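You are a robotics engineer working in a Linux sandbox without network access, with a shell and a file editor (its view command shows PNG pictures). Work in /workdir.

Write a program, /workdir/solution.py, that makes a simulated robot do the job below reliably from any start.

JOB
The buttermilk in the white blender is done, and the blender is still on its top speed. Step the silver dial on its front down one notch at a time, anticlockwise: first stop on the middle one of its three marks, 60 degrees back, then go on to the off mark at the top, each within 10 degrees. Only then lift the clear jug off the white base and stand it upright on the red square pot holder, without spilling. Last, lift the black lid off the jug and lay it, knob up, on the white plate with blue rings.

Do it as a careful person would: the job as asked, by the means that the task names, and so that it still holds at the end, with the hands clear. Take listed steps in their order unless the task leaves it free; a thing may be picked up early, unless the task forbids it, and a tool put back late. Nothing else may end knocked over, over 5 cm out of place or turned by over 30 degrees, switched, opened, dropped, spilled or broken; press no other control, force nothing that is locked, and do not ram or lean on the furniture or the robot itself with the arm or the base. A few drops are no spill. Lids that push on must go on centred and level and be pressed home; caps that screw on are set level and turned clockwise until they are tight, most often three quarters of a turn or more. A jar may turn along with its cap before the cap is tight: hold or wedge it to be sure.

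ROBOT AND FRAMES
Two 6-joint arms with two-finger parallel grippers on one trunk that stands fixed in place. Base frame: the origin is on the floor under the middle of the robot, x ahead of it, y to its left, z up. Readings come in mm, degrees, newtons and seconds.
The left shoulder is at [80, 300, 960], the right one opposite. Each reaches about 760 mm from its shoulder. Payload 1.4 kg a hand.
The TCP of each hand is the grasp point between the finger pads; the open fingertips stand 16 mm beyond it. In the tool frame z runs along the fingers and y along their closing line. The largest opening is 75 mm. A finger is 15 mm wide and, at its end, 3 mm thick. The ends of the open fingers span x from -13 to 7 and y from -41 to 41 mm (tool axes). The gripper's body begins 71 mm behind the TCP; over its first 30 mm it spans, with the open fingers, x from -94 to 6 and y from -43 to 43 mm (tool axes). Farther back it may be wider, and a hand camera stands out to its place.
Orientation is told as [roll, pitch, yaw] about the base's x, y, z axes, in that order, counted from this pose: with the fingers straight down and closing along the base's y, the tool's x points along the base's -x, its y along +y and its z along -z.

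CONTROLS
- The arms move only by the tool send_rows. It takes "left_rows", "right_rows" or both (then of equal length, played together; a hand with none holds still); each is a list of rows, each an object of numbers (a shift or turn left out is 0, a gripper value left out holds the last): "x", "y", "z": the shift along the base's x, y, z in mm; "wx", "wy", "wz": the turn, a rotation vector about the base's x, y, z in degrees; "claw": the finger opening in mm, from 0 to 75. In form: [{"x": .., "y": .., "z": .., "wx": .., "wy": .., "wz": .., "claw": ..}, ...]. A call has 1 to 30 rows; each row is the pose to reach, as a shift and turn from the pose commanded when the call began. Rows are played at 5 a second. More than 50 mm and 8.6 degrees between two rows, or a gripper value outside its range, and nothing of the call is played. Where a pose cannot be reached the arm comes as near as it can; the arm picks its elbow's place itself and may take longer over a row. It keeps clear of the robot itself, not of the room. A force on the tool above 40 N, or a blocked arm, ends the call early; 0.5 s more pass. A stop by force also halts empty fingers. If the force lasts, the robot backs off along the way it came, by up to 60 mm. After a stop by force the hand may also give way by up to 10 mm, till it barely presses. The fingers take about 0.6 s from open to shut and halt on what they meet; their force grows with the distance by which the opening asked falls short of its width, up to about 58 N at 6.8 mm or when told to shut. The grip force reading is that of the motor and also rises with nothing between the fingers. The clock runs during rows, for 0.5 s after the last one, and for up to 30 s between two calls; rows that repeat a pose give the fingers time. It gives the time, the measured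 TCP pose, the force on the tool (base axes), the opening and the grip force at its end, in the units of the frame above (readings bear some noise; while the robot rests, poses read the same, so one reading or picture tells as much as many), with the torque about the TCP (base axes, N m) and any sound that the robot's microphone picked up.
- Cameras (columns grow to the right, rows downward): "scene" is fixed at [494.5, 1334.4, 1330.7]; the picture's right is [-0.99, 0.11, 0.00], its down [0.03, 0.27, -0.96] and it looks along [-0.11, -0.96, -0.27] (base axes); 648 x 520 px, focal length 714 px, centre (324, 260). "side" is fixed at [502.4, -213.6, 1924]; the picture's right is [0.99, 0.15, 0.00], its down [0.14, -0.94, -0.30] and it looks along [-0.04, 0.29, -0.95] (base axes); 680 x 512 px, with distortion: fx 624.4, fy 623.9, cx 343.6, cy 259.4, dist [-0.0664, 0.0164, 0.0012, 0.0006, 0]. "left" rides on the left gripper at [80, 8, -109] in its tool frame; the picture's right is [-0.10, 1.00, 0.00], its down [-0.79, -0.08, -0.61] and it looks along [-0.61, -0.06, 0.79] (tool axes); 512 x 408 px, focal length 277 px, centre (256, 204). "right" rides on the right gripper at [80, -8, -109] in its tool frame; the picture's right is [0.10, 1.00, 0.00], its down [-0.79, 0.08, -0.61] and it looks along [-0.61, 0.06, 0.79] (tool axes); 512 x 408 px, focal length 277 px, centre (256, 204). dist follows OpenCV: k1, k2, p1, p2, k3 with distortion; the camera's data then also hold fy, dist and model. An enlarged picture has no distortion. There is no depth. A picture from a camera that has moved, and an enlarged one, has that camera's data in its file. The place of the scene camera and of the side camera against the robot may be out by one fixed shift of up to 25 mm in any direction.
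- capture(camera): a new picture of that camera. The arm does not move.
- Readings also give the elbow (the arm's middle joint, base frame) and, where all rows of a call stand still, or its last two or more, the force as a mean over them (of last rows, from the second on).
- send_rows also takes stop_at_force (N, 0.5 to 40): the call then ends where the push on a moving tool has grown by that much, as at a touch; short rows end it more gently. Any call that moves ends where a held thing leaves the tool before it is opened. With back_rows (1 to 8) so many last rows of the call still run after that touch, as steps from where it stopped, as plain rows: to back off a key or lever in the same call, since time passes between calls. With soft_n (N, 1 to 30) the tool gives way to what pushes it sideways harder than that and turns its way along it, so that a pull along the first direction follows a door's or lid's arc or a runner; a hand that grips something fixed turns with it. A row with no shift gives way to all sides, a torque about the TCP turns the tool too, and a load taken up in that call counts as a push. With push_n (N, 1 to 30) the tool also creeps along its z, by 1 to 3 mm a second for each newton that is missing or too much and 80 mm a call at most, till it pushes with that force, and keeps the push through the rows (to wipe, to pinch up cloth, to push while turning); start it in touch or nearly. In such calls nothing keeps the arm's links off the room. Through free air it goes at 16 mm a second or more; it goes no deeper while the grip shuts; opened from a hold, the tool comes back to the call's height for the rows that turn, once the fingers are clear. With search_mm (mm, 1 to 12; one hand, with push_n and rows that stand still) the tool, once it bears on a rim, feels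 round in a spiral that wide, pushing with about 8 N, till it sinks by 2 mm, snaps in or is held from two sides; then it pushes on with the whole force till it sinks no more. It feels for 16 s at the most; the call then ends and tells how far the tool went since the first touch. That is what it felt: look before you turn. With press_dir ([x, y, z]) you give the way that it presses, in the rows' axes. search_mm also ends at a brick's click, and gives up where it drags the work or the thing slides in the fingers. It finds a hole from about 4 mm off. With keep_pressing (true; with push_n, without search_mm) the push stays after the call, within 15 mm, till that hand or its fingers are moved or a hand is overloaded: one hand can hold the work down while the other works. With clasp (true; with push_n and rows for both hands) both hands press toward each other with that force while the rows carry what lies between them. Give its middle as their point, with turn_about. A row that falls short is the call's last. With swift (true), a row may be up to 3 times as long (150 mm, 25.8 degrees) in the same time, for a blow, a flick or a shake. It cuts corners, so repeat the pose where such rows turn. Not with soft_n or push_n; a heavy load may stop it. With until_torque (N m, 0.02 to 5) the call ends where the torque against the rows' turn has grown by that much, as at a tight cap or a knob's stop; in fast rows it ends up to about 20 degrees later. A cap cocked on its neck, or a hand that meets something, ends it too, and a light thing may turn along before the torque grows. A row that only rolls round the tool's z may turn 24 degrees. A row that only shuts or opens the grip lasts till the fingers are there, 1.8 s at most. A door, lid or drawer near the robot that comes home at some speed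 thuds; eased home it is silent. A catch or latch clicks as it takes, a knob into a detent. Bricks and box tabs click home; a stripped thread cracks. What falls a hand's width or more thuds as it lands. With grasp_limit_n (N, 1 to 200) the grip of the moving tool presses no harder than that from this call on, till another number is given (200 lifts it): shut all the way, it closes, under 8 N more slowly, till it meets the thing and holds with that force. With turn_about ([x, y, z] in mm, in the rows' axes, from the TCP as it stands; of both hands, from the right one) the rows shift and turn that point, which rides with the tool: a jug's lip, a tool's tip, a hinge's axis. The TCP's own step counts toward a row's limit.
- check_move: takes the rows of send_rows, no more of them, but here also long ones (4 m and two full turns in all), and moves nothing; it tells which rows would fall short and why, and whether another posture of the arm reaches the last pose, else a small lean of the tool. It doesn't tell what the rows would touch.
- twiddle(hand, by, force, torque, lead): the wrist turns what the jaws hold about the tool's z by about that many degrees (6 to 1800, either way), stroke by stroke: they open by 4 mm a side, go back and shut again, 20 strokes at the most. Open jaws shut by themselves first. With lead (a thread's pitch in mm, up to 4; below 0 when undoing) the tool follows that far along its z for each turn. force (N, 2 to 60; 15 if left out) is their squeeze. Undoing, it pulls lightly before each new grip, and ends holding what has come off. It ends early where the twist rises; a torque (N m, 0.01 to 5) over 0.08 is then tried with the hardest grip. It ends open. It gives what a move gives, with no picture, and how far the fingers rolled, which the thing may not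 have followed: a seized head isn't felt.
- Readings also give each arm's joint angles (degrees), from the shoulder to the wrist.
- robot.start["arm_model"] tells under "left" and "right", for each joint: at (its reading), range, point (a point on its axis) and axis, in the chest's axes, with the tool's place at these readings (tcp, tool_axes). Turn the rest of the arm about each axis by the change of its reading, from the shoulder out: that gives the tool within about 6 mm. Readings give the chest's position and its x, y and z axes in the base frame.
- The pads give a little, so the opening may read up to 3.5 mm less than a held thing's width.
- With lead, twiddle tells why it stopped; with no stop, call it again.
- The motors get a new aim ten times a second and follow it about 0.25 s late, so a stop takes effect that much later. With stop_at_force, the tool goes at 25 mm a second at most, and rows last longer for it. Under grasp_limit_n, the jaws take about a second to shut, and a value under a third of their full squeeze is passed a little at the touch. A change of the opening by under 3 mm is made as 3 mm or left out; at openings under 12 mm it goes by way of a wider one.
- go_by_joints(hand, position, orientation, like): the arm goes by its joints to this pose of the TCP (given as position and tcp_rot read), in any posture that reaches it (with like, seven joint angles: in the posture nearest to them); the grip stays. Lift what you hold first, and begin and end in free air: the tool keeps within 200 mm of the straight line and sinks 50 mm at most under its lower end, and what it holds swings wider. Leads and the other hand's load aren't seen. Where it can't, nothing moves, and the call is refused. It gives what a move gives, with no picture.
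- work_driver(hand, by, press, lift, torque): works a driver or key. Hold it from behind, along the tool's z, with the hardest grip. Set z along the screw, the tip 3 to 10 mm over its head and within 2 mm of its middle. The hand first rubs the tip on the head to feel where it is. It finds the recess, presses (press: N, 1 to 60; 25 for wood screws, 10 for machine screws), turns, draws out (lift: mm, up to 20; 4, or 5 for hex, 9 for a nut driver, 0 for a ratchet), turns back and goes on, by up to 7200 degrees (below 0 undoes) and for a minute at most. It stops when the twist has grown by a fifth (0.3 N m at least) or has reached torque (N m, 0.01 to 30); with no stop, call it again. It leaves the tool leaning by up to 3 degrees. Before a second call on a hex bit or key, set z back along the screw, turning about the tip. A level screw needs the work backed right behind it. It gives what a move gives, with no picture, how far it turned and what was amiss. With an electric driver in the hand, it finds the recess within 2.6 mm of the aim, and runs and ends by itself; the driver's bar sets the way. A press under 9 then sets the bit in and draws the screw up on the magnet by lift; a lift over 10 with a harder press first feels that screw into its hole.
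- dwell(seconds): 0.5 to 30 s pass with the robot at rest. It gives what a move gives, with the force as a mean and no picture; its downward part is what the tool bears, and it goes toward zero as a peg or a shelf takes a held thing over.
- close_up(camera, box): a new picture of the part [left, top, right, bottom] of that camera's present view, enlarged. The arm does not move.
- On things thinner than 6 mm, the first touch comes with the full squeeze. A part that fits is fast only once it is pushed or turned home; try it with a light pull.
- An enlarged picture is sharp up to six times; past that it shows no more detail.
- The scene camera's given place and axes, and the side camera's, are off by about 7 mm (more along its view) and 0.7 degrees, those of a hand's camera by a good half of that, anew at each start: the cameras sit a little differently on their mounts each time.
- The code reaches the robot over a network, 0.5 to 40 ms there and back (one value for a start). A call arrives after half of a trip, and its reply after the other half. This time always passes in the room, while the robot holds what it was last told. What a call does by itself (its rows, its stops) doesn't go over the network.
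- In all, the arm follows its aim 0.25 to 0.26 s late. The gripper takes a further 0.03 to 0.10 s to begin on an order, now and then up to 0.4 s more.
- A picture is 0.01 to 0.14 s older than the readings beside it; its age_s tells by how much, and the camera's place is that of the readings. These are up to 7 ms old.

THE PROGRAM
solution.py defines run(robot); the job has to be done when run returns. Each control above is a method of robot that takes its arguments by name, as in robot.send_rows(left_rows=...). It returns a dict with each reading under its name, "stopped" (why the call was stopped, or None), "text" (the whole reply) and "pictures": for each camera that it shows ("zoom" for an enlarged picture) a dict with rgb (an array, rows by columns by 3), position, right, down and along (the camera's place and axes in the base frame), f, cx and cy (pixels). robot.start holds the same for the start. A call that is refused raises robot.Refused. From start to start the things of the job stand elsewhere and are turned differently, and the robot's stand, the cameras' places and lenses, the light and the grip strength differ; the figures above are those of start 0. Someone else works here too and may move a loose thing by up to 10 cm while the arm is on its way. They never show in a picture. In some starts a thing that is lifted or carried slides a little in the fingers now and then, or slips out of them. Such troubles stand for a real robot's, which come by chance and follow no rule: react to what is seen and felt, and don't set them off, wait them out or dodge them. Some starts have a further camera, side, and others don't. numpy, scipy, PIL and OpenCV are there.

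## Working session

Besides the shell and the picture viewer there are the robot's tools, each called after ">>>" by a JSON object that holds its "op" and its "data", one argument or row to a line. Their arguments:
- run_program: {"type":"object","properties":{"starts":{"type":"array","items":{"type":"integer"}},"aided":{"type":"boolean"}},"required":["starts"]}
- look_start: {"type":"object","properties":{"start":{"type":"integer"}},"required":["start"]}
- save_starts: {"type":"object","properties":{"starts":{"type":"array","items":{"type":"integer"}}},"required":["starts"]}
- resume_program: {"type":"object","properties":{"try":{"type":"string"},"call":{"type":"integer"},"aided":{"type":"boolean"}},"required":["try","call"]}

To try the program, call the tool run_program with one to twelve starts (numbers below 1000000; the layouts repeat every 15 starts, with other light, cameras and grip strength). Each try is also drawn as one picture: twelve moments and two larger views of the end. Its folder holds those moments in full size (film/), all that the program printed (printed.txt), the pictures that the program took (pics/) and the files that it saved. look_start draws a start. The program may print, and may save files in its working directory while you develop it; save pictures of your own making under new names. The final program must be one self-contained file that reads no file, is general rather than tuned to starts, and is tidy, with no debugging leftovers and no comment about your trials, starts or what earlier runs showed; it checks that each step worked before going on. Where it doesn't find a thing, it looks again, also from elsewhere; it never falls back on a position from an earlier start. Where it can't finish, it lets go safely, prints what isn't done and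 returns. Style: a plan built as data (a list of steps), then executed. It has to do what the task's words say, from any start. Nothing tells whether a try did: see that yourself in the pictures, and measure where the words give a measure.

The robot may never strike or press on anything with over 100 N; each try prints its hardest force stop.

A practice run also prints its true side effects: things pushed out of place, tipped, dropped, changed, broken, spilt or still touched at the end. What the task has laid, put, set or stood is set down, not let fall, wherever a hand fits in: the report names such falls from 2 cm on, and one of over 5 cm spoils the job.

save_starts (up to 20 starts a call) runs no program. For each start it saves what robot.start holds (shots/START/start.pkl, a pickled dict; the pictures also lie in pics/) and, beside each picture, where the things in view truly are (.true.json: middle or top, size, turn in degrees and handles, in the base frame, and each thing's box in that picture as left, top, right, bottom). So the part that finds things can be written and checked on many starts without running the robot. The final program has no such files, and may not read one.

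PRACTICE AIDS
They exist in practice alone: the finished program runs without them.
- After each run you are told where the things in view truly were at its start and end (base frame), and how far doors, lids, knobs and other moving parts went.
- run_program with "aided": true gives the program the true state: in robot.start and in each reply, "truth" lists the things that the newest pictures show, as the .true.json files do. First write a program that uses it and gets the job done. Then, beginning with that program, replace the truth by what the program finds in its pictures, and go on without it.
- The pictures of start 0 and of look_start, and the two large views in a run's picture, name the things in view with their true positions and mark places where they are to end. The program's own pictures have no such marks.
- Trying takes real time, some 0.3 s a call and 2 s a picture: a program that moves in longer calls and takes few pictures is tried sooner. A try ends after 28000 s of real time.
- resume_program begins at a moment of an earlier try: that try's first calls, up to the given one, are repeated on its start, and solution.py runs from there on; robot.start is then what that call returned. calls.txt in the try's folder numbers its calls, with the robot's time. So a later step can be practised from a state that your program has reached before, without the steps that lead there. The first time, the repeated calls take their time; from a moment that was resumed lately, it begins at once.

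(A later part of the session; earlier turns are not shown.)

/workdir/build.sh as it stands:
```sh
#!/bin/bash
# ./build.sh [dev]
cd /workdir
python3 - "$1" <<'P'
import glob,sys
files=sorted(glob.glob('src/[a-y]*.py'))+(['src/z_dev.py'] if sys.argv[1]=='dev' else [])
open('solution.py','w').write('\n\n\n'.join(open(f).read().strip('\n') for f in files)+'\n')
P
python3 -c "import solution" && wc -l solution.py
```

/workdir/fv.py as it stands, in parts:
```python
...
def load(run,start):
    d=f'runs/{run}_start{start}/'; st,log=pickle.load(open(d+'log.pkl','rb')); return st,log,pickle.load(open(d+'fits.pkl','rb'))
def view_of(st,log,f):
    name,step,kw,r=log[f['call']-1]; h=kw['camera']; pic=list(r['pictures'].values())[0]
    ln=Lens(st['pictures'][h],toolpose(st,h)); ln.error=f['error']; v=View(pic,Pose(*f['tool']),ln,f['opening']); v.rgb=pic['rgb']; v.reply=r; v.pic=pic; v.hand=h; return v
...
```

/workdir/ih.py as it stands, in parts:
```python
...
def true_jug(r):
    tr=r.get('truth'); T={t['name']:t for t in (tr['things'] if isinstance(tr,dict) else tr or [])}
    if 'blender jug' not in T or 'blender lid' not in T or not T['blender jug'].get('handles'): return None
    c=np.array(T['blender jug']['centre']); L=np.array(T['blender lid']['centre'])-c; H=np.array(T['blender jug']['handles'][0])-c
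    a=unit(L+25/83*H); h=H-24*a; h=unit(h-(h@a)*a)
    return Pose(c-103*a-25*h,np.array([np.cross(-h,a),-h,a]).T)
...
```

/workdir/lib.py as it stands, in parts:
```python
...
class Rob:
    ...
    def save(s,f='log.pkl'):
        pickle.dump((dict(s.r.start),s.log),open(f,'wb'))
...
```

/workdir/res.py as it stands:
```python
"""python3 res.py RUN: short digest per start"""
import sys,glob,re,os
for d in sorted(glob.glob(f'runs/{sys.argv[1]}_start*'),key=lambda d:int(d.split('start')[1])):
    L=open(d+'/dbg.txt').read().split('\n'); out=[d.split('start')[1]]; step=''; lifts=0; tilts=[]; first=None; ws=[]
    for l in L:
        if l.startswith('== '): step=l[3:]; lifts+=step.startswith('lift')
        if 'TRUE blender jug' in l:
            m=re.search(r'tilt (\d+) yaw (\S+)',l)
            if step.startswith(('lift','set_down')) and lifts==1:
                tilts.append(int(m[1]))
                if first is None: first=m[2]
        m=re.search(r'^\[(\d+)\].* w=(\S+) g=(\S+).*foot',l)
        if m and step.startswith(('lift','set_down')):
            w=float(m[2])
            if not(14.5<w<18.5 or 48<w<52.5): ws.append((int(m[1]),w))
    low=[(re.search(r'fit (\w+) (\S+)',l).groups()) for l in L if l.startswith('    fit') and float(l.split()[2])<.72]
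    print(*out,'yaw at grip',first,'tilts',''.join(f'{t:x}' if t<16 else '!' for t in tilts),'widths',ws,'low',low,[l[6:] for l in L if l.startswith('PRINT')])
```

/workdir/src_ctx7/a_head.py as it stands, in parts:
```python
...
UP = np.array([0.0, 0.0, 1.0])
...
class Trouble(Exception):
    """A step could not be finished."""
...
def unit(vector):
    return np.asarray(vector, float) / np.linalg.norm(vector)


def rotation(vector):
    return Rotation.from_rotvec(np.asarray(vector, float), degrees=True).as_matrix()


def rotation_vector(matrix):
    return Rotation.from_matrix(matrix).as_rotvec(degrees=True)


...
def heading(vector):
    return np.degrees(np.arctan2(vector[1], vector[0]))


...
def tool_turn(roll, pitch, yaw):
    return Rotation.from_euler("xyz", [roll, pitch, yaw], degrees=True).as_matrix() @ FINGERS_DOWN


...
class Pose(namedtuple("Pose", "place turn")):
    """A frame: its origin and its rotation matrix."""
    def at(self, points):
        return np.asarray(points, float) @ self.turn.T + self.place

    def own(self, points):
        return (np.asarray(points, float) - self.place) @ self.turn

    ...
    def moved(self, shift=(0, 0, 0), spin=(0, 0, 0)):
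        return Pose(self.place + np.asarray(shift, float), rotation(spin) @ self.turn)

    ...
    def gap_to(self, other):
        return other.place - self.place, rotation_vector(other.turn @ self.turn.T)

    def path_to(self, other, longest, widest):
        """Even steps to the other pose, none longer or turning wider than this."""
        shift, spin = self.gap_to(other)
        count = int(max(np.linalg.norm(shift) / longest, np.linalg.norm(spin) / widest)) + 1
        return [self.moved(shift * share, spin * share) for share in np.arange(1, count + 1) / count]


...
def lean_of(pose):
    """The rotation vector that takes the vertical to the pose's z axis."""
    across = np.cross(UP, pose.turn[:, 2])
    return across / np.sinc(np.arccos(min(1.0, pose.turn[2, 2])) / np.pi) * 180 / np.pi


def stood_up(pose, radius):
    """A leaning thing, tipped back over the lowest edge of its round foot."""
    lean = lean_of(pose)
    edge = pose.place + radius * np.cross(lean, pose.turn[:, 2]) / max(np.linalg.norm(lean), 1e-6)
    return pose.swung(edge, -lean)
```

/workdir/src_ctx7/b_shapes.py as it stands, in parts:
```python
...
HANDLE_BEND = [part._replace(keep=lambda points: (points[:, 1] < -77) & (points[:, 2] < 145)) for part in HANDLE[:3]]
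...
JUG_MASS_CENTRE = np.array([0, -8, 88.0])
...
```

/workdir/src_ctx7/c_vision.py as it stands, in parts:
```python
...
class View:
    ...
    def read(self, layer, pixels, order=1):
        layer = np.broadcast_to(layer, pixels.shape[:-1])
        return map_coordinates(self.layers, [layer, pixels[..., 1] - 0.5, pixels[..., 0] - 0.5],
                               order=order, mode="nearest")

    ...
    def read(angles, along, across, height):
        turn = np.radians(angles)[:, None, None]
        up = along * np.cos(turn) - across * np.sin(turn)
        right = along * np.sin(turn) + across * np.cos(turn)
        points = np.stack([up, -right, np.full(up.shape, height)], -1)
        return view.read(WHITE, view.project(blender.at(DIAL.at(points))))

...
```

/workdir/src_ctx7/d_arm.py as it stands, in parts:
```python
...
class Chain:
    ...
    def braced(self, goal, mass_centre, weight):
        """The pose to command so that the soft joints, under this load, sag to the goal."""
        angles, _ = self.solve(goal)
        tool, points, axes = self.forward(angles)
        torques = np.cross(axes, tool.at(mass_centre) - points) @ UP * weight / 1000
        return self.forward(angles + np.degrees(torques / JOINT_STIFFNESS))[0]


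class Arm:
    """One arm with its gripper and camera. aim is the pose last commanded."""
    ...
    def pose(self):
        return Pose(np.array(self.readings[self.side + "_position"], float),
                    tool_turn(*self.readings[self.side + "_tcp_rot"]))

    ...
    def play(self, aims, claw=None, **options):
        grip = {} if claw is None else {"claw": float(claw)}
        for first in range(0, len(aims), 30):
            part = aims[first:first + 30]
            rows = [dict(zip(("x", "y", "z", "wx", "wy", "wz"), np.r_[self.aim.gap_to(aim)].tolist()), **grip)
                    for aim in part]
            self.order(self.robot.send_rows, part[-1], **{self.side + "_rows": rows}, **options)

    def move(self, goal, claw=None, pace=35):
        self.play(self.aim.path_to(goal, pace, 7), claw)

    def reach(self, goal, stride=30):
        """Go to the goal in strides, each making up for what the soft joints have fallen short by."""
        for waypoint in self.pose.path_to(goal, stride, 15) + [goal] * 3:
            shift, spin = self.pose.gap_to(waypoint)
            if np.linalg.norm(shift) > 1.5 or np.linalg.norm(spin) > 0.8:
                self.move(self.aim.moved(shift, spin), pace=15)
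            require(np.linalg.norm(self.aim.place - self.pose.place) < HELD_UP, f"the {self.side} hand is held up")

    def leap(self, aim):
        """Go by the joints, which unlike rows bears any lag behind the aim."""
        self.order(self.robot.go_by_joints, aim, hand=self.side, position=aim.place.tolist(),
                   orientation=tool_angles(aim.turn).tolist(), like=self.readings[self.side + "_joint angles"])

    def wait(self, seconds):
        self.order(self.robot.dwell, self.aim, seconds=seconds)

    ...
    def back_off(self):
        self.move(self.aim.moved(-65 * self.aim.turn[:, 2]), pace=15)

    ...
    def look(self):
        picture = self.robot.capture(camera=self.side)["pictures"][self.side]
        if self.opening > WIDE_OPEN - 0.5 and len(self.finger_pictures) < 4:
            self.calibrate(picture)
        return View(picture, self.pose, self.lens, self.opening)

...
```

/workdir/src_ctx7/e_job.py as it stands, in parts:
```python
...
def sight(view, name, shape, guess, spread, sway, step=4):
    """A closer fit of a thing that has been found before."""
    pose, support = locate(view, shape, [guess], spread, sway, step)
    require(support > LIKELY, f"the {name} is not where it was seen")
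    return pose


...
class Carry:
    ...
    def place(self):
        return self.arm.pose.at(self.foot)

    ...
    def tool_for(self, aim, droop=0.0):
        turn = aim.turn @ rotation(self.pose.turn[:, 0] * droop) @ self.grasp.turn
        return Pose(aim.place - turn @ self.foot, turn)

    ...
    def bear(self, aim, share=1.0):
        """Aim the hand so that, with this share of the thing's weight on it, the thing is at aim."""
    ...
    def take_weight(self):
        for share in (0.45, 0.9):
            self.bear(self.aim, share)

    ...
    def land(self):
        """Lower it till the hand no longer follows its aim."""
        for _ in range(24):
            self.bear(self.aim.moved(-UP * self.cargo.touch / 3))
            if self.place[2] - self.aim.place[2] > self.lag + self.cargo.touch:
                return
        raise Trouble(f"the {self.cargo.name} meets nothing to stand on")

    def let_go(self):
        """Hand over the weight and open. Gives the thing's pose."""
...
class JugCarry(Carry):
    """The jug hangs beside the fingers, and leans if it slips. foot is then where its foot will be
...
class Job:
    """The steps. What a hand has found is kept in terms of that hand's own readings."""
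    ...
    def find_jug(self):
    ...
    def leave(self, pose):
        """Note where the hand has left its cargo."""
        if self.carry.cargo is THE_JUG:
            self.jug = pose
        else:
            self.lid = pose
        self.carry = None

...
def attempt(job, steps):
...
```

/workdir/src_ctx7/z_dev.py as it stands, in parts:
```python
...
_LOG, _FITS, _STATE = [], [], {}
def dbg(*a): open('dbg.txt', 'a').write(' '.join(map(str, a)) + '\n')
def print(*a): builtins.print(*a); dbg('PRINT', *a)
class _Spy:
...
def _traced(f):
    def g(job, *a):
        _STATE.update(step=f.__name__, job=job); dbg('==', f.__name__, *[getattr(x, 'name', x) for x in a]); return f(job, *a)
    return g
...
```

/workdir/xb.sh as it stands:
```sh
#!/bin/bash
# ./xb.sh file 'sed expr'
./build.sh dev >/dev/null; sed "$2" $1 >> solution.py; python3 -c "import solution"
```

View /workdir/v/a.png

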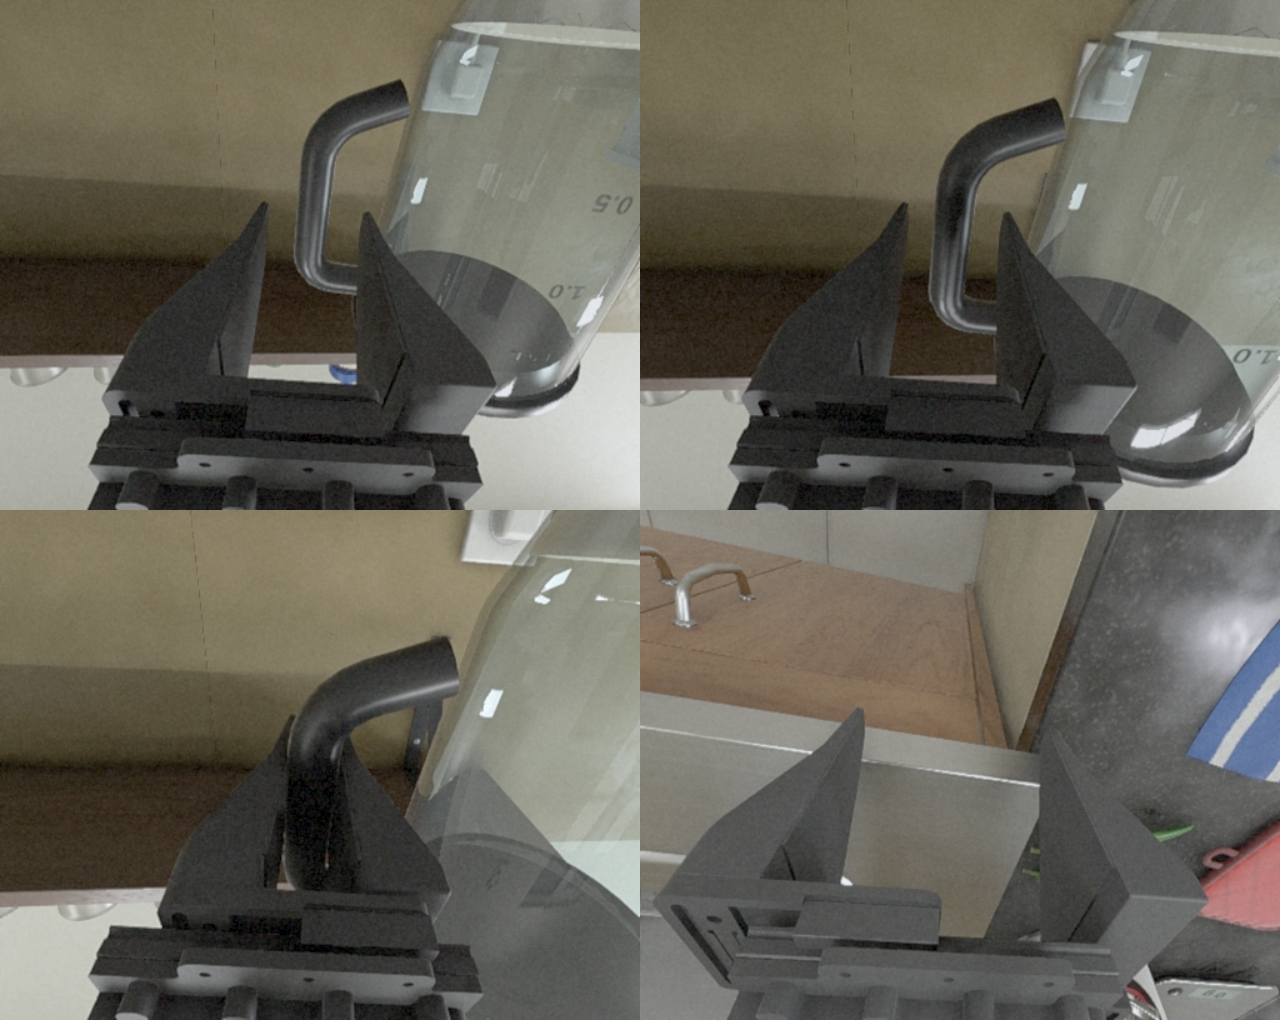

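```bash
cd /workdir && cat x1.py | head -30; cat > x6.py <<'P'


# ---- experiment: deep grasps under a weak grip
def truth_jug(r):
    tr = r.get('truth'); T = {t['name']: t for t in (tr['things'] if isinstance(tr, dict) else tr or [])}
    if 'blender jug' not in T or 'blender lid' not in T or not T['blender jug'].get('handles'): return None
    c = np.array(T['blender jug']['centre']); L = np.array(T['blender lid']['centre']) - c; H = np.array(T['blender jug']['handles'][0]) - c
    a = unit(L + 25 / 83 * H); h = H - 24 * a; h = unit(h - (h @ a) * a)
    return Pose(c - 103 * a - 25 * h, np.array([np.cross(-h, a), -h, a]).T)
def report(job, tag):
    a = job.right; r = a.robot.capture(camera='right'); g = truth_jug(r)
    if g is None: g = truth_jug(a.robot.capture(camera='scene'))
    if g is None: dbg('X', tag, 'unseen'); return 0
    s = stood_up(g, 50)
    dbg(f"X {tag:7s} [{len(_LOG)}] lean {np.round(lean_of(g)[:2])} yaw {heading(s.turn[:,0]):.0f} foot {np.round(s.place)} tcp {np.round(g.own(a.pose.place))} w {a.opening} g {a.readings['right_finger_force']} rot {np.round(rotation_vector(a.pose.turn @ tool_turn(0,-90,0).T))}")
    return np.linalg.norm(lean_of(g))
def trial(job, depth, force, yaw, z, pitch, lean):
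    arm = job.right; job.jug = None; job.find_jug(); dbg('X ---', depth, force, yaw, z, pitch, lean)
    def grasp(dist):
        turn = job.jug.turn @ tool_turn(0, -pitch, yaw)
        return Pose(job.jug.at((0, -108, z)) + turn[:, 2] * (depth - dist), turn)
    arm.reach(grasp(66 + depth))
    job.jug = sight(arm.look(), "handle", HANDLE_BEND, job.jug, (4, 18, 18), (1, 0.5, 0), 3)
    arm.reach(grasp(31 + depth), 12)
    job.jug = sight(arm.look(), "handle", HANDLE_BEND, job.jug, (3, 8, 8), (0, 0, 0), 2)
    report(job, 'before')
    arm.move(arm.aim, 29)
    arm.reach(grasp(0), 8)
    report(job, 'in')
    arm.play([arm.aim] * 4, 0, grasp_limit_n=force); report(job, 'grip')
    real = Arm.grip; Arm.grip = lambda *a: None
    c = job.carry = JugCarry(arm, job.jug); Arm.grip = real
    c.cargo = c.cargo._replace(width=arm.opening, claw=29); c.inspect = lambda: None
    c.take_weight(); base = c.pose.place; L = rotation(lean)
    def go(place, turn):
        for aim in c.aim.path_to(Pose(place, turn), 20, 5): c.bear(aim)
    for h in (20, 45, 70, 90):
        go(base + UP * h, L if h > 20 else np.eye(3))
        if report(job, f'up{h}') > 27: break
    else:
        for d in ((-25, 0, 70), (0, 0, 95), (-25, 20, 70), (0, 0, 70)): c.bear(Pose(base + d, L))
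        report(job, 'shaken')
    go(base + UP * 25, np.eye(3)); c.land(); report(job, 'landed')
    job.leave(c.let_go()); report(job, 'open')
    arm.back_off(); arm.back_off()
    if report(job, 'clear') > 10: raise Trouble('leaning')
def trials(job):
    for v in VARIANTS_: trial(job, *v)
PLAN = [('x', [(_traced(s[0]), *s[1:]) for s in [(Job.rest, 'left', 'right'), (Job.find_blender,), (trials,)]])]
def accomplish(job, steps): return attempt(job, steps)
P
./xb.sh x6.py 's/VARIANTS_/[(42,8,8,115,88,(0,0,0)),(42,8,0,115,88,(0,0,0))]/'
```

```text
# ---- experiment: slack injection
HANDLE_DEPTH = DEPTH_
def slacken(job, width, rows):
    c = job.carry; a = c.arm; aim = a.aim
    r = a.robot.send_rows(right_rows=[{'claw': float(width)}] * rows + [{'claw': 0.0}] * 4); a.readings.update(r)
    a.robot.capture(camera='right')
    c.bear(c.aim); a.wait(1); c.inspect()
def hover(job, height):
    c = job.carry; c.take_weight(); c.rise()
    for dz in (0, 15, 0, 15, 0, 15, height):
        c.go(level(c.aim.place) + UP * (c.pose.place[2] + 70 + dz)); c.inspect()
def lift(job): pass
def take_jug(self):
    arm = self.right
    pitch = max((85, 90), key=lambda pitch: min(5, arm.chain.margin(self.handle_grasp(pitch).moved(70 * UP))))
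    arm.reach(self.handle_grasp(pitch, 66 + HANDLE_DEPTH))
    self.jug = sight(arm.look(), "handle", HANDLE_BEND, self.jug, (4, 18, 18), (1, 0.5, 0), 3)
    arm.reach(self.handle_grasp(pitch, 31 + HANDLE_DEPTH), 12)
    self.jug = sight(arm.look(), "handle", HANDLE_BEND, self.jug, (3, 8, 8), (0, 0, 0), 2)
    arm.reach(self.handle_grasp(pitch), 8)
    arm.look()
    self.carry = JugCarry(arm, THE_JUG, self.jug)
    arm.look()
PLAN = [('x', [(_traced(s[0]), *s[1:]) for s in [(Job.rest, 'left', 'right'), (Job.find_blender,), (Job.find_jug,), (take_jug,), (lift,), (hover, 50),
               (slacken, 38, 2), (slacken, 38, 2), (slacken, 45, 3)]])]
ATTEMPTS = 1
RECOVERY = []
```

>>> {"op": "run_program", "data": {
  "starts": [51],
  "aided": true
}}

```text
start 51: the program ran to its end; ended at 71 s after 75 calls; force stops 0; side effects: mixer jug is still touched; picture: runs/038_start51/film.png
truly, at the start (base frame, mm): mixer grinder speed dial middle [577.0, -60.0, 885.0], turned to 120.0 degrees (shut 0.0, open 120.0); blender jug middle [670.0, -85.0, 1053.0], turned -90.0 degrees; pot holder middle [512.0, 119.0, 806.0], turned 0.0 degrees; blender lid middle [670.0, -60.0, 1162.0], turned -90.0 degrees; dinner plate middle [331.0, 369.0, 812.0], turned 0.0 degrees; tongs middle [515.0, 425.0, 815.0], turned -87.0 degrees; chilli middle [450.0, -100.0, 810.0], turned -80.0 degrees; chilli middle [485.0, -100.0, 810.0], turned -88.0 degrees; chilli middle [520.0, -100.0, 810.0], turned -96.0 degrees; cinnamon jar middle [685.0, 305.0, 923.0], turned 180.0 degrees; oil spoon middle [565.0, 500.0, 807.0], turned 82.0 degrees; dish cloth middle [303.0, -3.0, 801.0], its own corners [[224.0, 82.0, 801.0], [219.0, -77.0, 801.0], [378.0, -84.0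, 801.0], [383.0, 75.0, 801.0]], 100% lying open; paprika jar middle [690.0, 305.0, 1045.0], turned 180.0 degrees; oil jar middle [722.0, 437.0, 874.0], turned -72.0 degrees; lid middle [722.0, 437.0, 940.0], turned -72.0 degrees; wooden spatula middle [687.0, 506.0, 869.0], turned -178.0 degrees
truly, at the end (base frame, mm): mixer grinder speed dial middle [577.0, -60.0, 885.0], turned to 120.0 degrees (shut 0.0, open 120.0); blender jug middle [684.0, -105.0, 1058.0], turned -81.0 degrees; pot holder middle [512.0, 119.0, 806.0], turned 0.0 degrees; blender lid middle [687.0, -68.0, 1165.0], turned -81.0 degrees; dinner plate middle [331.0, 369.0, 812.0], turned 0.0 degrees; mixer grinder middle [670.0, -60.0, 875.0], turned -90.0 degrees; mixer grinder cord middle [878.0, 18.0, 872.0]; chilli middle [520.0, -100.0, 810.0], turned -96.0 degrees; plug middle [922.0, -371.0, 876.0], turned -90.0 degrees; mixer grinder plug middle [988.0, 50.0, 1030.0], turned -90.0 degrees; chilli middle [485.0, -100.0, 810.0], turned -88.0 degrees; paprika jar middle [690.0, 305.0, 1045.0], turned 180.0 degrees; tongs middle [515.0, 425.0, 815.0], turned -87.0 degrees; kitchen scale tare button middle [694.0, 90.0, 819.0], slid to -0.0 (shut 0.0, open 2.0); chilli middle [450.0, -100.0, 810.0], turned -80.0 degrees; rava jar middle [885.0, -60.0, 1414.0], turned -90.0 degrees
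truly, parts that move: mixer grinder speed dial turns from 0 (shut) to 120 (open) degrees: 120 at the start, 120 to 120 on the way, 120 at the end; kitchen scale tare button slides from 0 (shut) to 2 (open) mm: -0 at the start, -0 to -0 on the way, -0 at the end
Trouble: the right arm stopped: stopped (right hand): the held thing left the tool; the commanded pose is now the measured one.
Not done: x.
```

```bash
cd /workdir && grep -E "^X|PRINT" runs/038_start51/dbg.txt
```

```text
X --- 42 8 8 115 88 (0, 0, 0)
X before  [19] lean [0. 0.] yaw 0 foot [670. -60. 950.] tcp [ -37. -110.  139.] w 38.0 g 0.1 rot [ 1. -0.  9.]
X in      [30] lean [-2.  0.] yaw 8 foot [675. -65. 948.] tcp [  14. -103.  132.] w 28.9 g 0.1 rot [1. 1. 9.]
X grip    [32] lean [-2.  1.] yaw 9 foot [674. -64. 948.] tcp [  12. -107.  132.] w 15.0 g 5.3 rot [0. 0. 8.]
X up20    [37] lean [-2.  2.] yaw 12 foot [665. -67. 948.] tcp [  11. -109.  142.] w 18.2 g 12.0 rot [ 3. -0.  9.]
X up45    [42] lean [-7.  3.] yaw 12 foot [668. -81. 957.] tcp [  10. -108.  141.] w 21.8 g 12.4 rot [3. 1. 8.]
X up70    [47] lean [-8.  3.] yaw 12 foot [668. -84. 985.] tcp [  11. -108.  141.] w 23.0 g 12.1 rot [3. 0. 8.]
X up90    [52] lean [-8.  2.] yaw 12 foot [ 667.  -83. 1011.] tcp [  11. -108.  141.] w 23.2 g 11.4 rot [ 3. -0.  8.]
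X shaken  [61] lean [-12.   2.] yaw 9 foot [669. -97. 991.] tcp [  10. -108.  140.] w 27.8 g 12.1 rot [ 3. -1.  8.]
X landed  [72] lean [-12.   0.] yaw 10 foot [676. -96. 948.] tcp [  10. -108.  140.] w 27.8 g 11.5 rot [ 3. -3.  8.]
PRINT Trouble: the right arm stopped: stopped (right hand): the held thing left the tool; the commanded pose is now the measured one.
PRINT Not done: x.
```

```bash
cd /workdir && cat > pv.py <<'P'
"""python3 pv.py RUN START calls cols scale: raw pictures, brightened"""
from fv import *
from PIL import Image
st,log,fits=load(sys.argv[1],sys.argv[2]); ims=[]; s=float(sys.argv[5]); cols=int(sys.argv[4])
for c in map(int,sys.argv[3].split(',')):
    im=list(log[c-1][3]['pictures'].values())[0]['rgb']; im=cv2.resize(im,(int(512*s),int(408*s)),interpolation=cv2.INTER_CUBIC)
    im=(255*(im/255.)**.55).astype(np.uint8); cv2.putText(im,str(c),(4,16),0,.5,(0,255,0),1); ims.append(im)
while len(ims)%cols: ims.append(ims[0]*0)
Image.fromarray(np.vstack([np.hstack(ims[i:i+cols]) for i in range(0,len(ims),cols)])).save('v/a.png')
P
python3 pv.py 038 51 19,30,32,61 2 1.25; awk '/^\[1[6-9]\]/{f=1} /^\[33\]/{f=0} f' runs/038_start51/dbg.txt | grep -v TRUE | cut -c1-210; grep -A12 "^\[72\]" runs/038_start51/dbg.txt | grep -v TRUE | cut -c1-220
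```

```text
[16] t=17.3 send_rows right p=[621.0, -171.1, 1088.2] r=[92.3, -89.2, -83.6] F=[-9.0, -2.6, -2.2] w=38.0 g=0.0 q=[ 14.6  16.9 105.5 -32.4  95.9   0.8] to_go [11.4  0.7  0.3]
[17] t=18.0 send_rows right p=[632.7, -170.3, 1088.6] r=[113.4, -89.4, -104.8] F=[-9.9, -1.1, -1.3] w=38.0 g=0.1 q=[ 14.3  19.3 102.4 -31.9  95.7   0.6] to_go [-0.3 -0.1 -0.1]
    reached miss [0.3 0.1 0.1] lag [ 3.7 -0.9 -2.1]
[18] t=18.0 capture right
    fit HANDLE_BEND 0.99 at [665.1 -58.1 972.2] moved [-0.4 -2.4 -3.2] rot [ 1.  -2.   0.7] 0.3s
[19] t=18.0 capture right
X before  [19] lean [0. 0.] yaw 0 foot [670. -60. 950.] tcp [ -37. -110.  139.] w 38.0 g 0.1 rot [ 1. -0.  9.]
[20] t=19.2 send_rows right p=[633.5, -170.2, 1089.0] r=[116.8, -89.3, -108.2] F=[-3.8, -1.2, -0.9] w=29.0 g=0.1 q=[ 14.3  19.4 102.2 -31.9  95.8   0.6]
[21] t=19.9 send_rows right p=[640.5, -170.2, 1089.3] r=[123.0, -89.3, -114.5] F=[-6.8, -2.2, -1.9] w=29.0 g=0.0 q=[ 14.1  20.9 100.2 -31.5  95.7   0.6] to_go [63.6  8.6 -3.9]
[22] t=20.7 send_rows right p=[649.6, -168.0, 1089.6] r=[93.6, -89.5, -84.7] F=[-6.0, -1.9, -0.9] w=29.0 g=0.0 q=[ 14.   22.7  97.2 -29.9  95.1   0.5] to_go [54.5  6.4 -4.2]
[23] t=21.4 send_rows right p=[657.4, -166.5, 1086.2] r=[101.1, -89.4, -92.5] F=[-5.0, -2.3, -0.1] w=29.0 g=0.0 q=[ 14.1  24.6  95.3 -30.1  95.5   0.5] to_go [46.7  4.9 -0.8]
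[24] t=22.1 send_rows right p=[664.3, -166.0, 1088.8] r=[117.8, -89.4, -109.2] F=[-4.3, -0.5, 0.3] w=29.0 g=0.0 q=[ 13.9  26.   93.  -29.2  95.4   0.5] to_go [39.8  4.4 -3.4]
[25] t=22.8 send_rows right p=[673.2, -166.4, 1087.7] r=[122.2, -89.3, -113.9] F=[-7.8, -1.9, -1.3] w=29.0 g=0.1 q=[ 13.6  27.8  90.5 -28.7  95.3   0.5] to_go [30.9  4.8 -2.3]
[26] t=23.5 send_rows right p=[680.8, -164.9, 1086.9] r=[114.7, -89.1, -106.0] F=[-10.6, -1.5, -1.1] w=29.0 g=0.1 q=[ 13.4  29.5  88.1 -28.   94.7   0.7] to_go [23.3  3.3 -1.5]
[27] t=24.2 send_rows right p=[687.7, -163.1, 1084.9] r=[85.6, -89.4, -76.4] F=[-8.0, -0.8, -2.3] w=29.0 g=0.0 q=[ 13.3  31.2  85.5 -26.7  94.2   0.6] to_go [16.4  1.5  0.5]
[28] t=24.9 send_rows right p=[695.7, -162.4, 1084.3] r=[61.6, -89.4, -52.8] F=[-7.9, -1.7, -2.0] w=29.0 g=0.0 q=[ 13.4  33.1  82.6 -25.3  94.6   0.6] to_go [8.4 0.8 1.1]
[29] t=25.7 send_rows right p=[704.5, -161.3, 1084.1] r=[55.7, -89.2, -47.0] F=[-3.4, -0.3, 0.6] w=28.9 g=0.1 q=[ 13.2  35.   79.3 -23.9  94.5   0.7] to_go [-0.4 -0.3  1.3]
    reached miss [ 0.4  0.3 -1.3] lag [ 3.8 -1.2 -1.4]
[30] t=25.7 capture right
X in      [30] lean [-2.  0.] yaw 8 foot [675. -65. 948.] tcp [  14. -103.  132.] w 28.9 g 0.1 rot [1. 1. 9.]
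[31] t=28.1 send_rows right p=[704.9, -163.7, 1084.0] r=[24.1, -89.5, -15.6] F=[-6.5, -2.7, 0.3] w=15.0 g=5.3 q=[ 13.1  35.   79.3 -23.9  94.6   0.2]
[32] t=28.1 capture right
X grip    [32] lean [-2.  1.] yaw 9 foot [674. -64. 948.] tcp [  12. -107.  132.] w 15.0 g 5.3 rot [0. 0. 8.]
[72] t=67.9 capture right
X landed  [72] lean [-12.   0.] yaw 10 foot [676. -96. 948.] tcp [  10. -108.  140.] w 27.8 g 11.5 rot [ 3. -3.  8.]
[73] t=68.8 go_by_joints right p=[707.6, -165.7, 1113.6] r=[49.4, -87.7, -41.2] F=[-12.7, -3.1, -9.9] w=26.9 g=6.9 q=[ 12.7  34.8  71.9 -15.2  94.4   1.9] foot=[ 666.   -57.2 1005.2]
[74] t=70.3 dwell 
      aim [ 671.   -55.9 1009.3] lag [-5.  -1.4 -3.8]
[75] t=71.3 go_by_joints right p=[707.3, -179.2, 1097.4] r=[-21.2, -85.3, 27.4] F=[-5.3, -3.5, -3.8] w=17.8 g=8.7 q=[ 12.1  35.   72.5 -13.1  95.9  -1.2] foot=[664.5 -76.7 983.9] STOPPED stopped (right hand): the held th
PRINT Trouble: the right arm stopped: stopped (right hand): the held thing left the tool; the commanded pose is now the measured one.
PRINT Not done: x.
```

View /workdir/v/a.png

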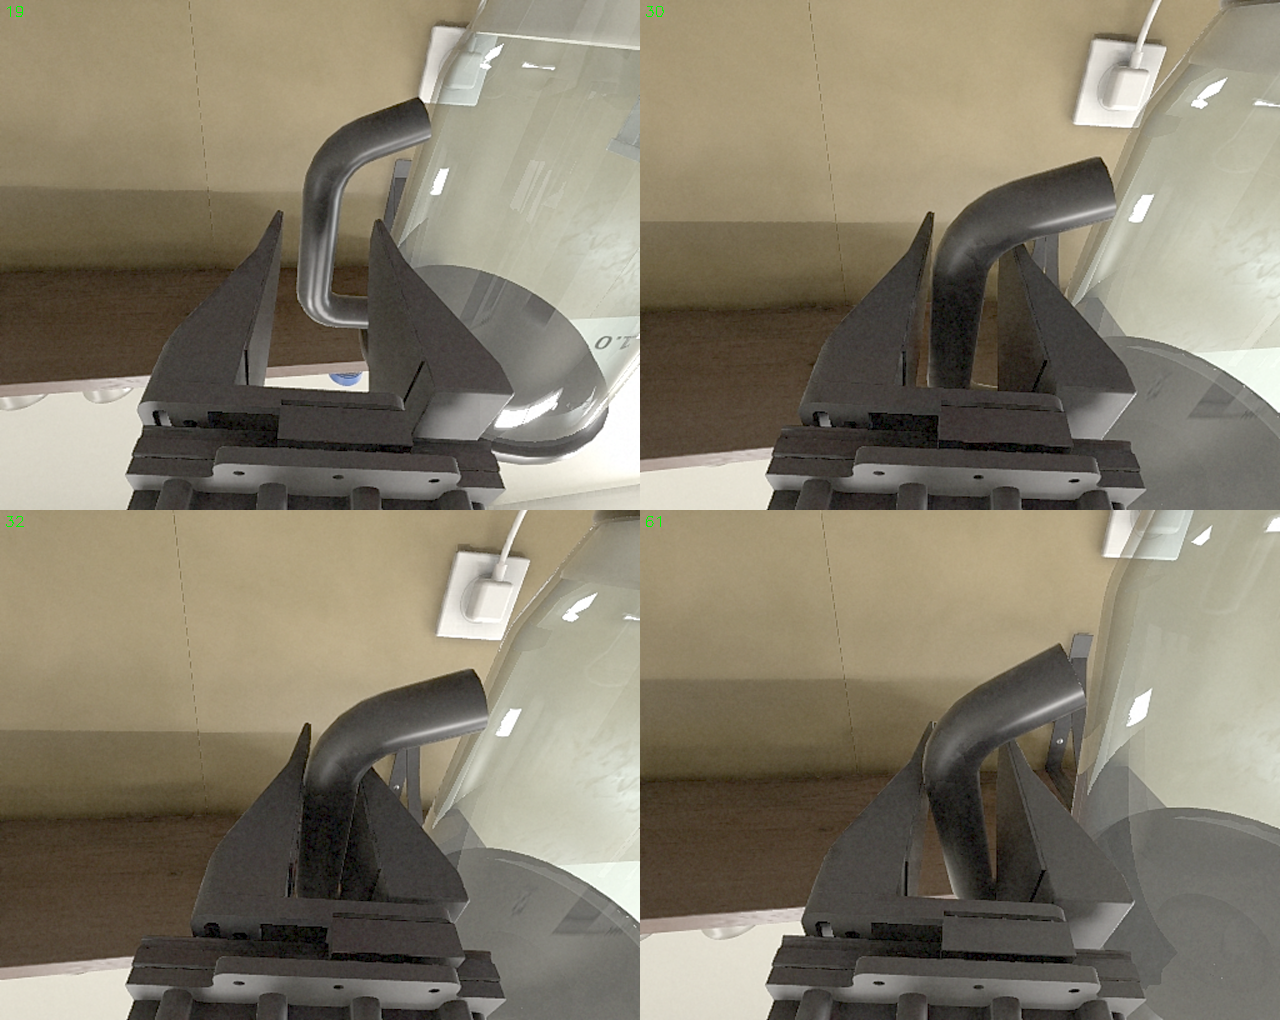

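```bash
cd /workdir && python3 res.py 032 | cut -c1-30; python3 - <<'P'
from ih import *
st,log,fits=load('038','51')
for i in range(19,31):
    g=true_jug(log[i][3]); print(i+1,log[i][0],log[i][3].get('right_position'),None if g is None else (np.round(g.place,1),np.round(rotation_vector(g.turn),1)))
t=log[29][3]['truth']; print([x for x in (t['things'] if isinstance(t,dict) else t) if 'blender' in x['name']])
P
```

```text
51 yaw at grip -86.0 tilts 211
52 yaw at grip -87.0 tilts 211
53 yaw at grip -88.0 tilts 221
54 yaw at grip -86.0 tilts 232
55 yaw at grip -86.0 tilts 111
56 yaw at grip -87.0 tilts 221
57 yaw at grip -87.0 tilts 210
58 yaw at grip -88.0 tilts 222
59 yaw at grip -88.0 tilts 154
60 yaw at grip -87.0 tilts 111
61 yaw at grip -86.0 tilts 164
62 yaw at grip -87.0 tilts 113
20 send_rows [633.5, -170.2, 1089.0] (array([670., -60., 950.]), array([0., 0., 0.]))
21 send_rows [640.5, -170.2, 1089.3] (array([670., -60., 950.]), array([0., 0., 0.]))
22 send_rows [649.6, -168.0, 1089.6] (array([670., -60., 950.]), array([0., 0., 0.]))
23 send_rows [657.4, -166.5, 1086.2] (array([670., -60., 950.]), array([0., 0., 0.]))
24 send_rows [664.3, -166.0, 1088.8] (array([670., -60., 950.]), array([0., 0., 0.]))
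25 send_rows [673.2, -166.4, 1087.7] (array([670., -60., 950.]), array([0., 0., 0.]))
26 send_rows [680.8, -164.9, 1086.9] (array([670., -60., 950.]), array([0., 0., 0.]))
27 send_rows [687.7, -163.1, 1084.9] (array([671.3, -60. , 950. ]), array([-0. , -0.3,  0.8]))
28 send_rows [695.7, -162.4, 1084.3] (array([671. , -62.9, 949.6]), array([-1. ,  0.6,  4.6]))
29 send_rows [704.5, -161.3, 1084.1] (array([674.9, -65.2, 949.4]), array([-1.6,  0.4,  8.2]))
30 capture None (array([674.9, -65.2, 949.4]), array([-1.6,  0.4,  8.2]))
31 send_rows [704.9, -163.7, 1084.0] (array([673.8, -64.3, 949.4]), array([-1.6,  0.7,  9.5]))
[{'name': 'blender jug', 'centre': [679.0, -87.0, 1053.0], 'size': [190.0, 136.0, 205.0], 'yaw': -81.0, 'tilt': 0, 'foot_top_z': [950.0, 1155.0], 'handles': [[691.0, -169.0, 1077.0]]}, {'name': 'blender lid', 'centre': [676.0, -59.0, 1162.0], 'size': [148.0, 144.0, 39.0], 'yaw': -81.0, 'tilt': 0, 'foot_top_z': [1143.0, 1182.0], 'handles': [[676.0, -59.0, 1176.0]]}]
```

```bash
cd /workdir && cat > x7.py <<'P'


# ---- experiment: probe the clearances of the finger in the handle
def state():
    tr = _LOG[-1][3].get('truth'); T = {t['name']: t for t in (tr['things'] if isinstance(tr, dict) else tr or [])}
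    j = T['blender jug']; return np.r_[j['handles'][0], j['centre'], T['blender lid']['centre']].astype(float)
def probes(job):
    arm = job.right
    for name, start, step, claw, dclaw, roll in VARIANTS_:
        job.jug = None; job.find_jug()
        def at(p, r=0): return Pose(job.jug.at(p), job.jug.turn @ rotation((r, 0, 0)) @ tool_turn(0, -90, 0))
        arm.reach(at((-66, -108, 116)))
        job.jug = sight(arm.look(), "handle", HANDLE_BEND, job.jug, (4, 18, 18), (1, 0.5, 0), 3)
        arm.reach(at((-31, -108, 116)), 12)
        job.jug = sight(arm.look(), "handle", HANDLE_BEND, job.jug, (3, 8, 8), (0, 0, 0), 2)
        s0 = state(); arm.move(arm.aim, claw); p = np.array(start, float)
        arm.reach(at((-25, *p[1:]), roll), 10); arm.reach(at(p, roll), 10)
        for k in range(30):
            d = state() - s0
            if np.abs(d).max() >= 2: break
            p += step; claw += dclaw
            if claw > 75: break
            arm.move(arm.aim.moved(*[g * f for g, f in zip(arm.pose.gap_to(at(p, roll)), (0.8, .5))]), claw)
            if np.linalg.norm(arm.aim.place - arm.pose.place) > 18: break
        dbg('X', name, 'steps', k, 'tcp', np.round(job.jug.own(arm.pose.place), 1), 'w', arm.opening, 'moved', d, 'lag', np.round(arm.aim.place - arm.pose.place))
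        arm.look()
        arm.move(arm.aim.moved(-2 * np.array(step)), min(claw, 38)); arm.back_off(); arm.back_off()
PLAN = [('x', [(_traced(s[0]), *s[1:]) for s in [(Job.rest, 'left', 'right'), (Job.find_blender,), (probes,)]])]
def accomplish(job, steps): return attempt(job, steps)
P
./xb.sh x7.py 's/VARIANTS_/[("up0",(0,-108,116),(0,0,2),29,0,0),("up10",(10,-108,116),(0,0,2),29,0,0),("in109",(10,-108,109),(2,0,0),29,0,0),("in122",(0,-108,122),(2,0,0),29,0,0),("open0",(0,-108,114),(0,0,0),38,3.1,0),("open10",(10,-108,112),(0,0,0),32,3.1,0),("open18",(18,-108,111),(0,0,0),29,3.1,0),("inwide",(5,-112,104),(2,0,0),44,0,0)]/'
```

```text
(no output)
```

>>> {"op": "run_program", "data": {
  "starts": [51],
  "aided": true
}}

```text
start 51: the program ran to its end; ended at 228 s after 270 calls; force stops 0; side effects: none; picture: runs/039_start51/film.png
truly, at the start (base frame, mm): mixer grinder speed dial middle [577.0, -60.0, 885.0], turned to 120.0 degrees (shut 0.0, open 120.0); blender jug middle [670.0, -85.0, 1053.0], turned -90.0 degrees; pot holder middle [512.0, 119.0, 806.0], turned 0.0 degrees; blender lid middle [670.0, -60.0, 1162.0], turned -90.0 degrees; dinner plate middle [331.0, 369.0, 812.0], turned 0.0 degrees; tongs middle [515.0, 425.0, 815.0], turned -87.0 degrees; chilli middle [450.0, -100.0, 810.0], turned -80.0 degrees; chilli middle [485.0, -100.0, 810.0], turned -88.0 degrees; chilli middle [520.0, -100.0, 810.0], turned -96.0 degrees; cinnamon jar middle [685.0, 305.0, 923.0], turned 180.0 degrees; oil spoon middle [565.0, 500.0, 807.0], turned 82.0 degrees; dish cloth middle [303.0, -3.0, 801.0], its own corners [[224.0, 82.0, 801.0], [219.0, -77.0, 801.0], [378.0, -84.0, 801.0], [383.0, 75.0, 801.0]], 100% lying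 open; paprika jar middle [690.0, 305.0, 1045.0], turned 180.0 degrees; oil jar middle [722.0, 437.0, 874.0], turned -72.0 degrees; lid middle [722.0, 437.0, 940.0], turned -72.0 degrees; wooden spatula middle [687.0, 506.0, 869.0], turned -178.0 degrees
truly, at the end (base frame, mm): mixer grinder speed dial middle [577.0, -60.0, 885.0], turned to 120.0 degrees (shut 0.0, open 120.0); blender jug middle [669.0, -89.0, 1053.0], turned -98.0 degrees; pot holder middle [512.0, 119.0, 806.0], turned 0.0 degrees; blender lid middle [674.0, -60.0, 1162.0], turned -97.0 degrees; dinner plate middle [331.0, 369.0, 812.0], turned 0.0 degrees; mixer grinder middle [670.0, -60.0, 875.0], turned -90.0 degrees; chilli middle [520.0, -100.0, 810.0], turned -96.0 degrees; chilli middle [485.0, -100.0, 810.0], turned -88.0 degrees; chilli middle [450.0, -100.0, 810.0], turned -80.0 degrees; paprika jar middle [690.0, 305.0, 1045.0], turned 180.0 degrees; tongs middle [515.0, 425.0, 815.0], turned -87.0 degrees; kitchen scale tare button middle [694.0, 90.0, 819.0], slid to -0.0 (shut 0.0, open 2.0); cinnamon jar middle [685.0, 305.0, 923.0], turned 180.0 degrees; dish cloth middle [303.0, -3.0, 801.0], its own corners [[224.0, 82.0, 801.0], [219.0, -77.0, 801.0], [378.0, -84.0, 801.0], [383.0, 75.0, 801.0]], 100% lying open; mixer grinder cord middle [878.0, 18.0, 872.0]; oil spoon middle [565.0, 500.0, 807.0], turned 82.0 degrees
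truly, parts that move: mixer grinder speed dial turns from 0 (shut) to 120 (open) degrees: 120 at the start, 120 to 120 on the way, 120 at the end; kitchen scale tare button slides from 0 (shut) to 2 (open) mm: -0 at the start, -0 to -0 on the way, -0 at the end
Done.
```

```bash
cd /workdir && grep -E "^X|PRINT" runs/039_start51/dbg.txt
```

```text
X up0 steps 14 tcp [  -0.2 -107.7  140.3] w 29.0 moved [0. 0. 0. 0. 0. 0. 0. 0. 0.] lag [-2. -1. 21.]
X up10 steps 9 tcp [   9.8 -107.7  131. ] w 29.0 moved [0. 0. 0. 0. 0. 0. 0. 0. 0.] lag [-1. -2. 21.]
X in109 steps 10 tcp [  29.6 -107.5  107.9] w 29.0 moved [4. 0. 0. 2. 0. 0. 1. 0. 0.] lag [ 2. -1. -2.]
X in122 steps 11 tcp [  21.4 -107.7  120.7] w 29.0 moved [3. 0. 0. 1. 0. 0. 1. 1. 0.] lag [ 3.  0. -3.]
X open0 steps 9 tcp [   0.4 -109.1  114.2] w 66.0 moved [1. 2. 0. 1. 1. 0. 0. 1. 0.] lag [-1.  3. -3.]
X open10 steps 6 tcp [  10.4 -110.3  110.4] w 51.0 moved [2. 0. 0. 0. 0. 0. 1. 1. 0.] lag [-1.  4. -1.]
X open18 steps 8 tcp [  18.5 -111.5  110. ] w 53.4 moved [0. 2. 1. 0. 2. 0. 1. 1. 0.] lag [-2. 11. -1.]
X inwide steps 10 tcp [  24.6 -112.9  103.6] w 44.4 moved [2. 0. 0. 0. 0. 0. 0. 0. 0.] lag [ 2.  2. -5.]
PRINT Done.
```

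```bash
cd /workdir; python3 - <<'P'
s=open('x6.py').read()
i=s.index('def report'); head=s[:i]
body='''def report(job, tag):
    a = job.right; g = truth_jug(_LOG[-1][3])
    if g is None or tag in ('up90', 'shaken'): g = truth_jug(a.robot.capture(camera='right'))
    if g is None: dbg('X', tag, 'unseen'); return 99
    rel = (job.carry.aim.turn.T if job.carry else np.eye(3)) @ g.turn; s = stood_up(Pose(g.place, rel), 50)
    dbg(f"X {tag:7s} [{len(_LOG)}] tilt {np.linalg.norm(lean_of(g)):.0f} rel lean {np.round(lean_of(Pose(g.place, rel))[:2])} yaw {heading(s.turn[:,0]):.0f} low z {stood_up(g, 50).place[2]:.0f} tcp {np.round(g.own(a.pose.place))} w {a.opening} g {a.readings['right_finger_force']} rot {np.round(rotation_vector(a.pose.turn @ tool_turn(0,-90,0).T))}")
    return np.linalg.norm(lean_of(g))
def trial(job, depth, z, yaw, pitch, force, lean):
    arm = job.right; job.find_jug(); dbg('X --- depth', depth, 'z', z, 'yaw', yaw, 'pitch', pitch, 'force', force, 'lean', lean)
    def grasp(dist):
        turn = job.jug.turn @ tool_turn(0, -pitch, yaw)
        return Pose(job.jug.at((0, -108, z)) + turn[:, 2] * (depth - dist), turn)
    arm.reach(grasp(66 + depth))
    job.jug = sight(arm.look(), "handle", HANDLE_BEND, job.jug, (4, 18, 18), (1, 0.5, 0), 3)
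    arm.reach(grasp(31 + depth), 12)
    job.jug = sight(arm.look(), "handle", HANDLE_BEND, job.jug, (3, 8, 8), (0, 0, 0), 2)
    arm.move(arm.aim, 29)
    arm.reach(grasp(0), 8)
    arm.play([arm.aim] * 6, 0, grasp_limit_n=force); report(job, 'grip')
    real = Arm.grip; Arm.grip = lambda *a: None
    c = job.carry = JugCarry(arm, job.jug); Arm.grip = real
    def bear(aim, share=1.0):
        tool = arm.chain.braced(c.tool_for(aim, share * 2), c.hang.at(JUG_MASS_CENTRE), share * 9.6); c.aim = aim
        for _ in range(3):
            try: return arm.leap(tool)
            except Trouble as t: dbg('X stop', str(t)[40:90])
    for share in (.45, .9): bear(c.aim, share)
    base = c.pose.place; L = rotation(lean)
    def go(place, turn):
        for aim in c.aim.path_to(Pose(place, turn), 20, 6): bear(aim)
    for h in (20, 45, 70, 90, 110):
        go(base + UP * h, rotation(np.array(lean) * min(1, h / 45)))
        if report(job, f'up{h}') > 55: return
    for d in ((-25, 0, 90), (0, 0, 115), (-25, 20, 90), (0, 0, 90)): bear(Pose(base + d, L))
    arm.wait(3); report(job, 'shaken')
def trials(job):
    dbg('cwd', os.getcwd(), job.right.robot.start['right_position'])
    n = int(open('/workdir/v/count').read()); open('/workdir/v/count', 'w').write(str(n + 1))
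    V = VARIANTS_; trial(job, *V[n % len(V)])
PLAN = [('x', [(_traced(s[0]), *s[1:]) for s in [(Job.rest, 'left', 'right'), (Job.find_blender,), (trials,)]])]
def accomplish(job, steps): return attempt(job, steps)
'''
open('x6.py','w').write(head+body)
P
echo 0 > v/count; ./xb.sh x6.py 's/VARIANTS_/[(24,111,0,88,2,(0,0,0)),(24,111,-8,88,2,(0,0,0))]/'
```

```text
(no output)
```

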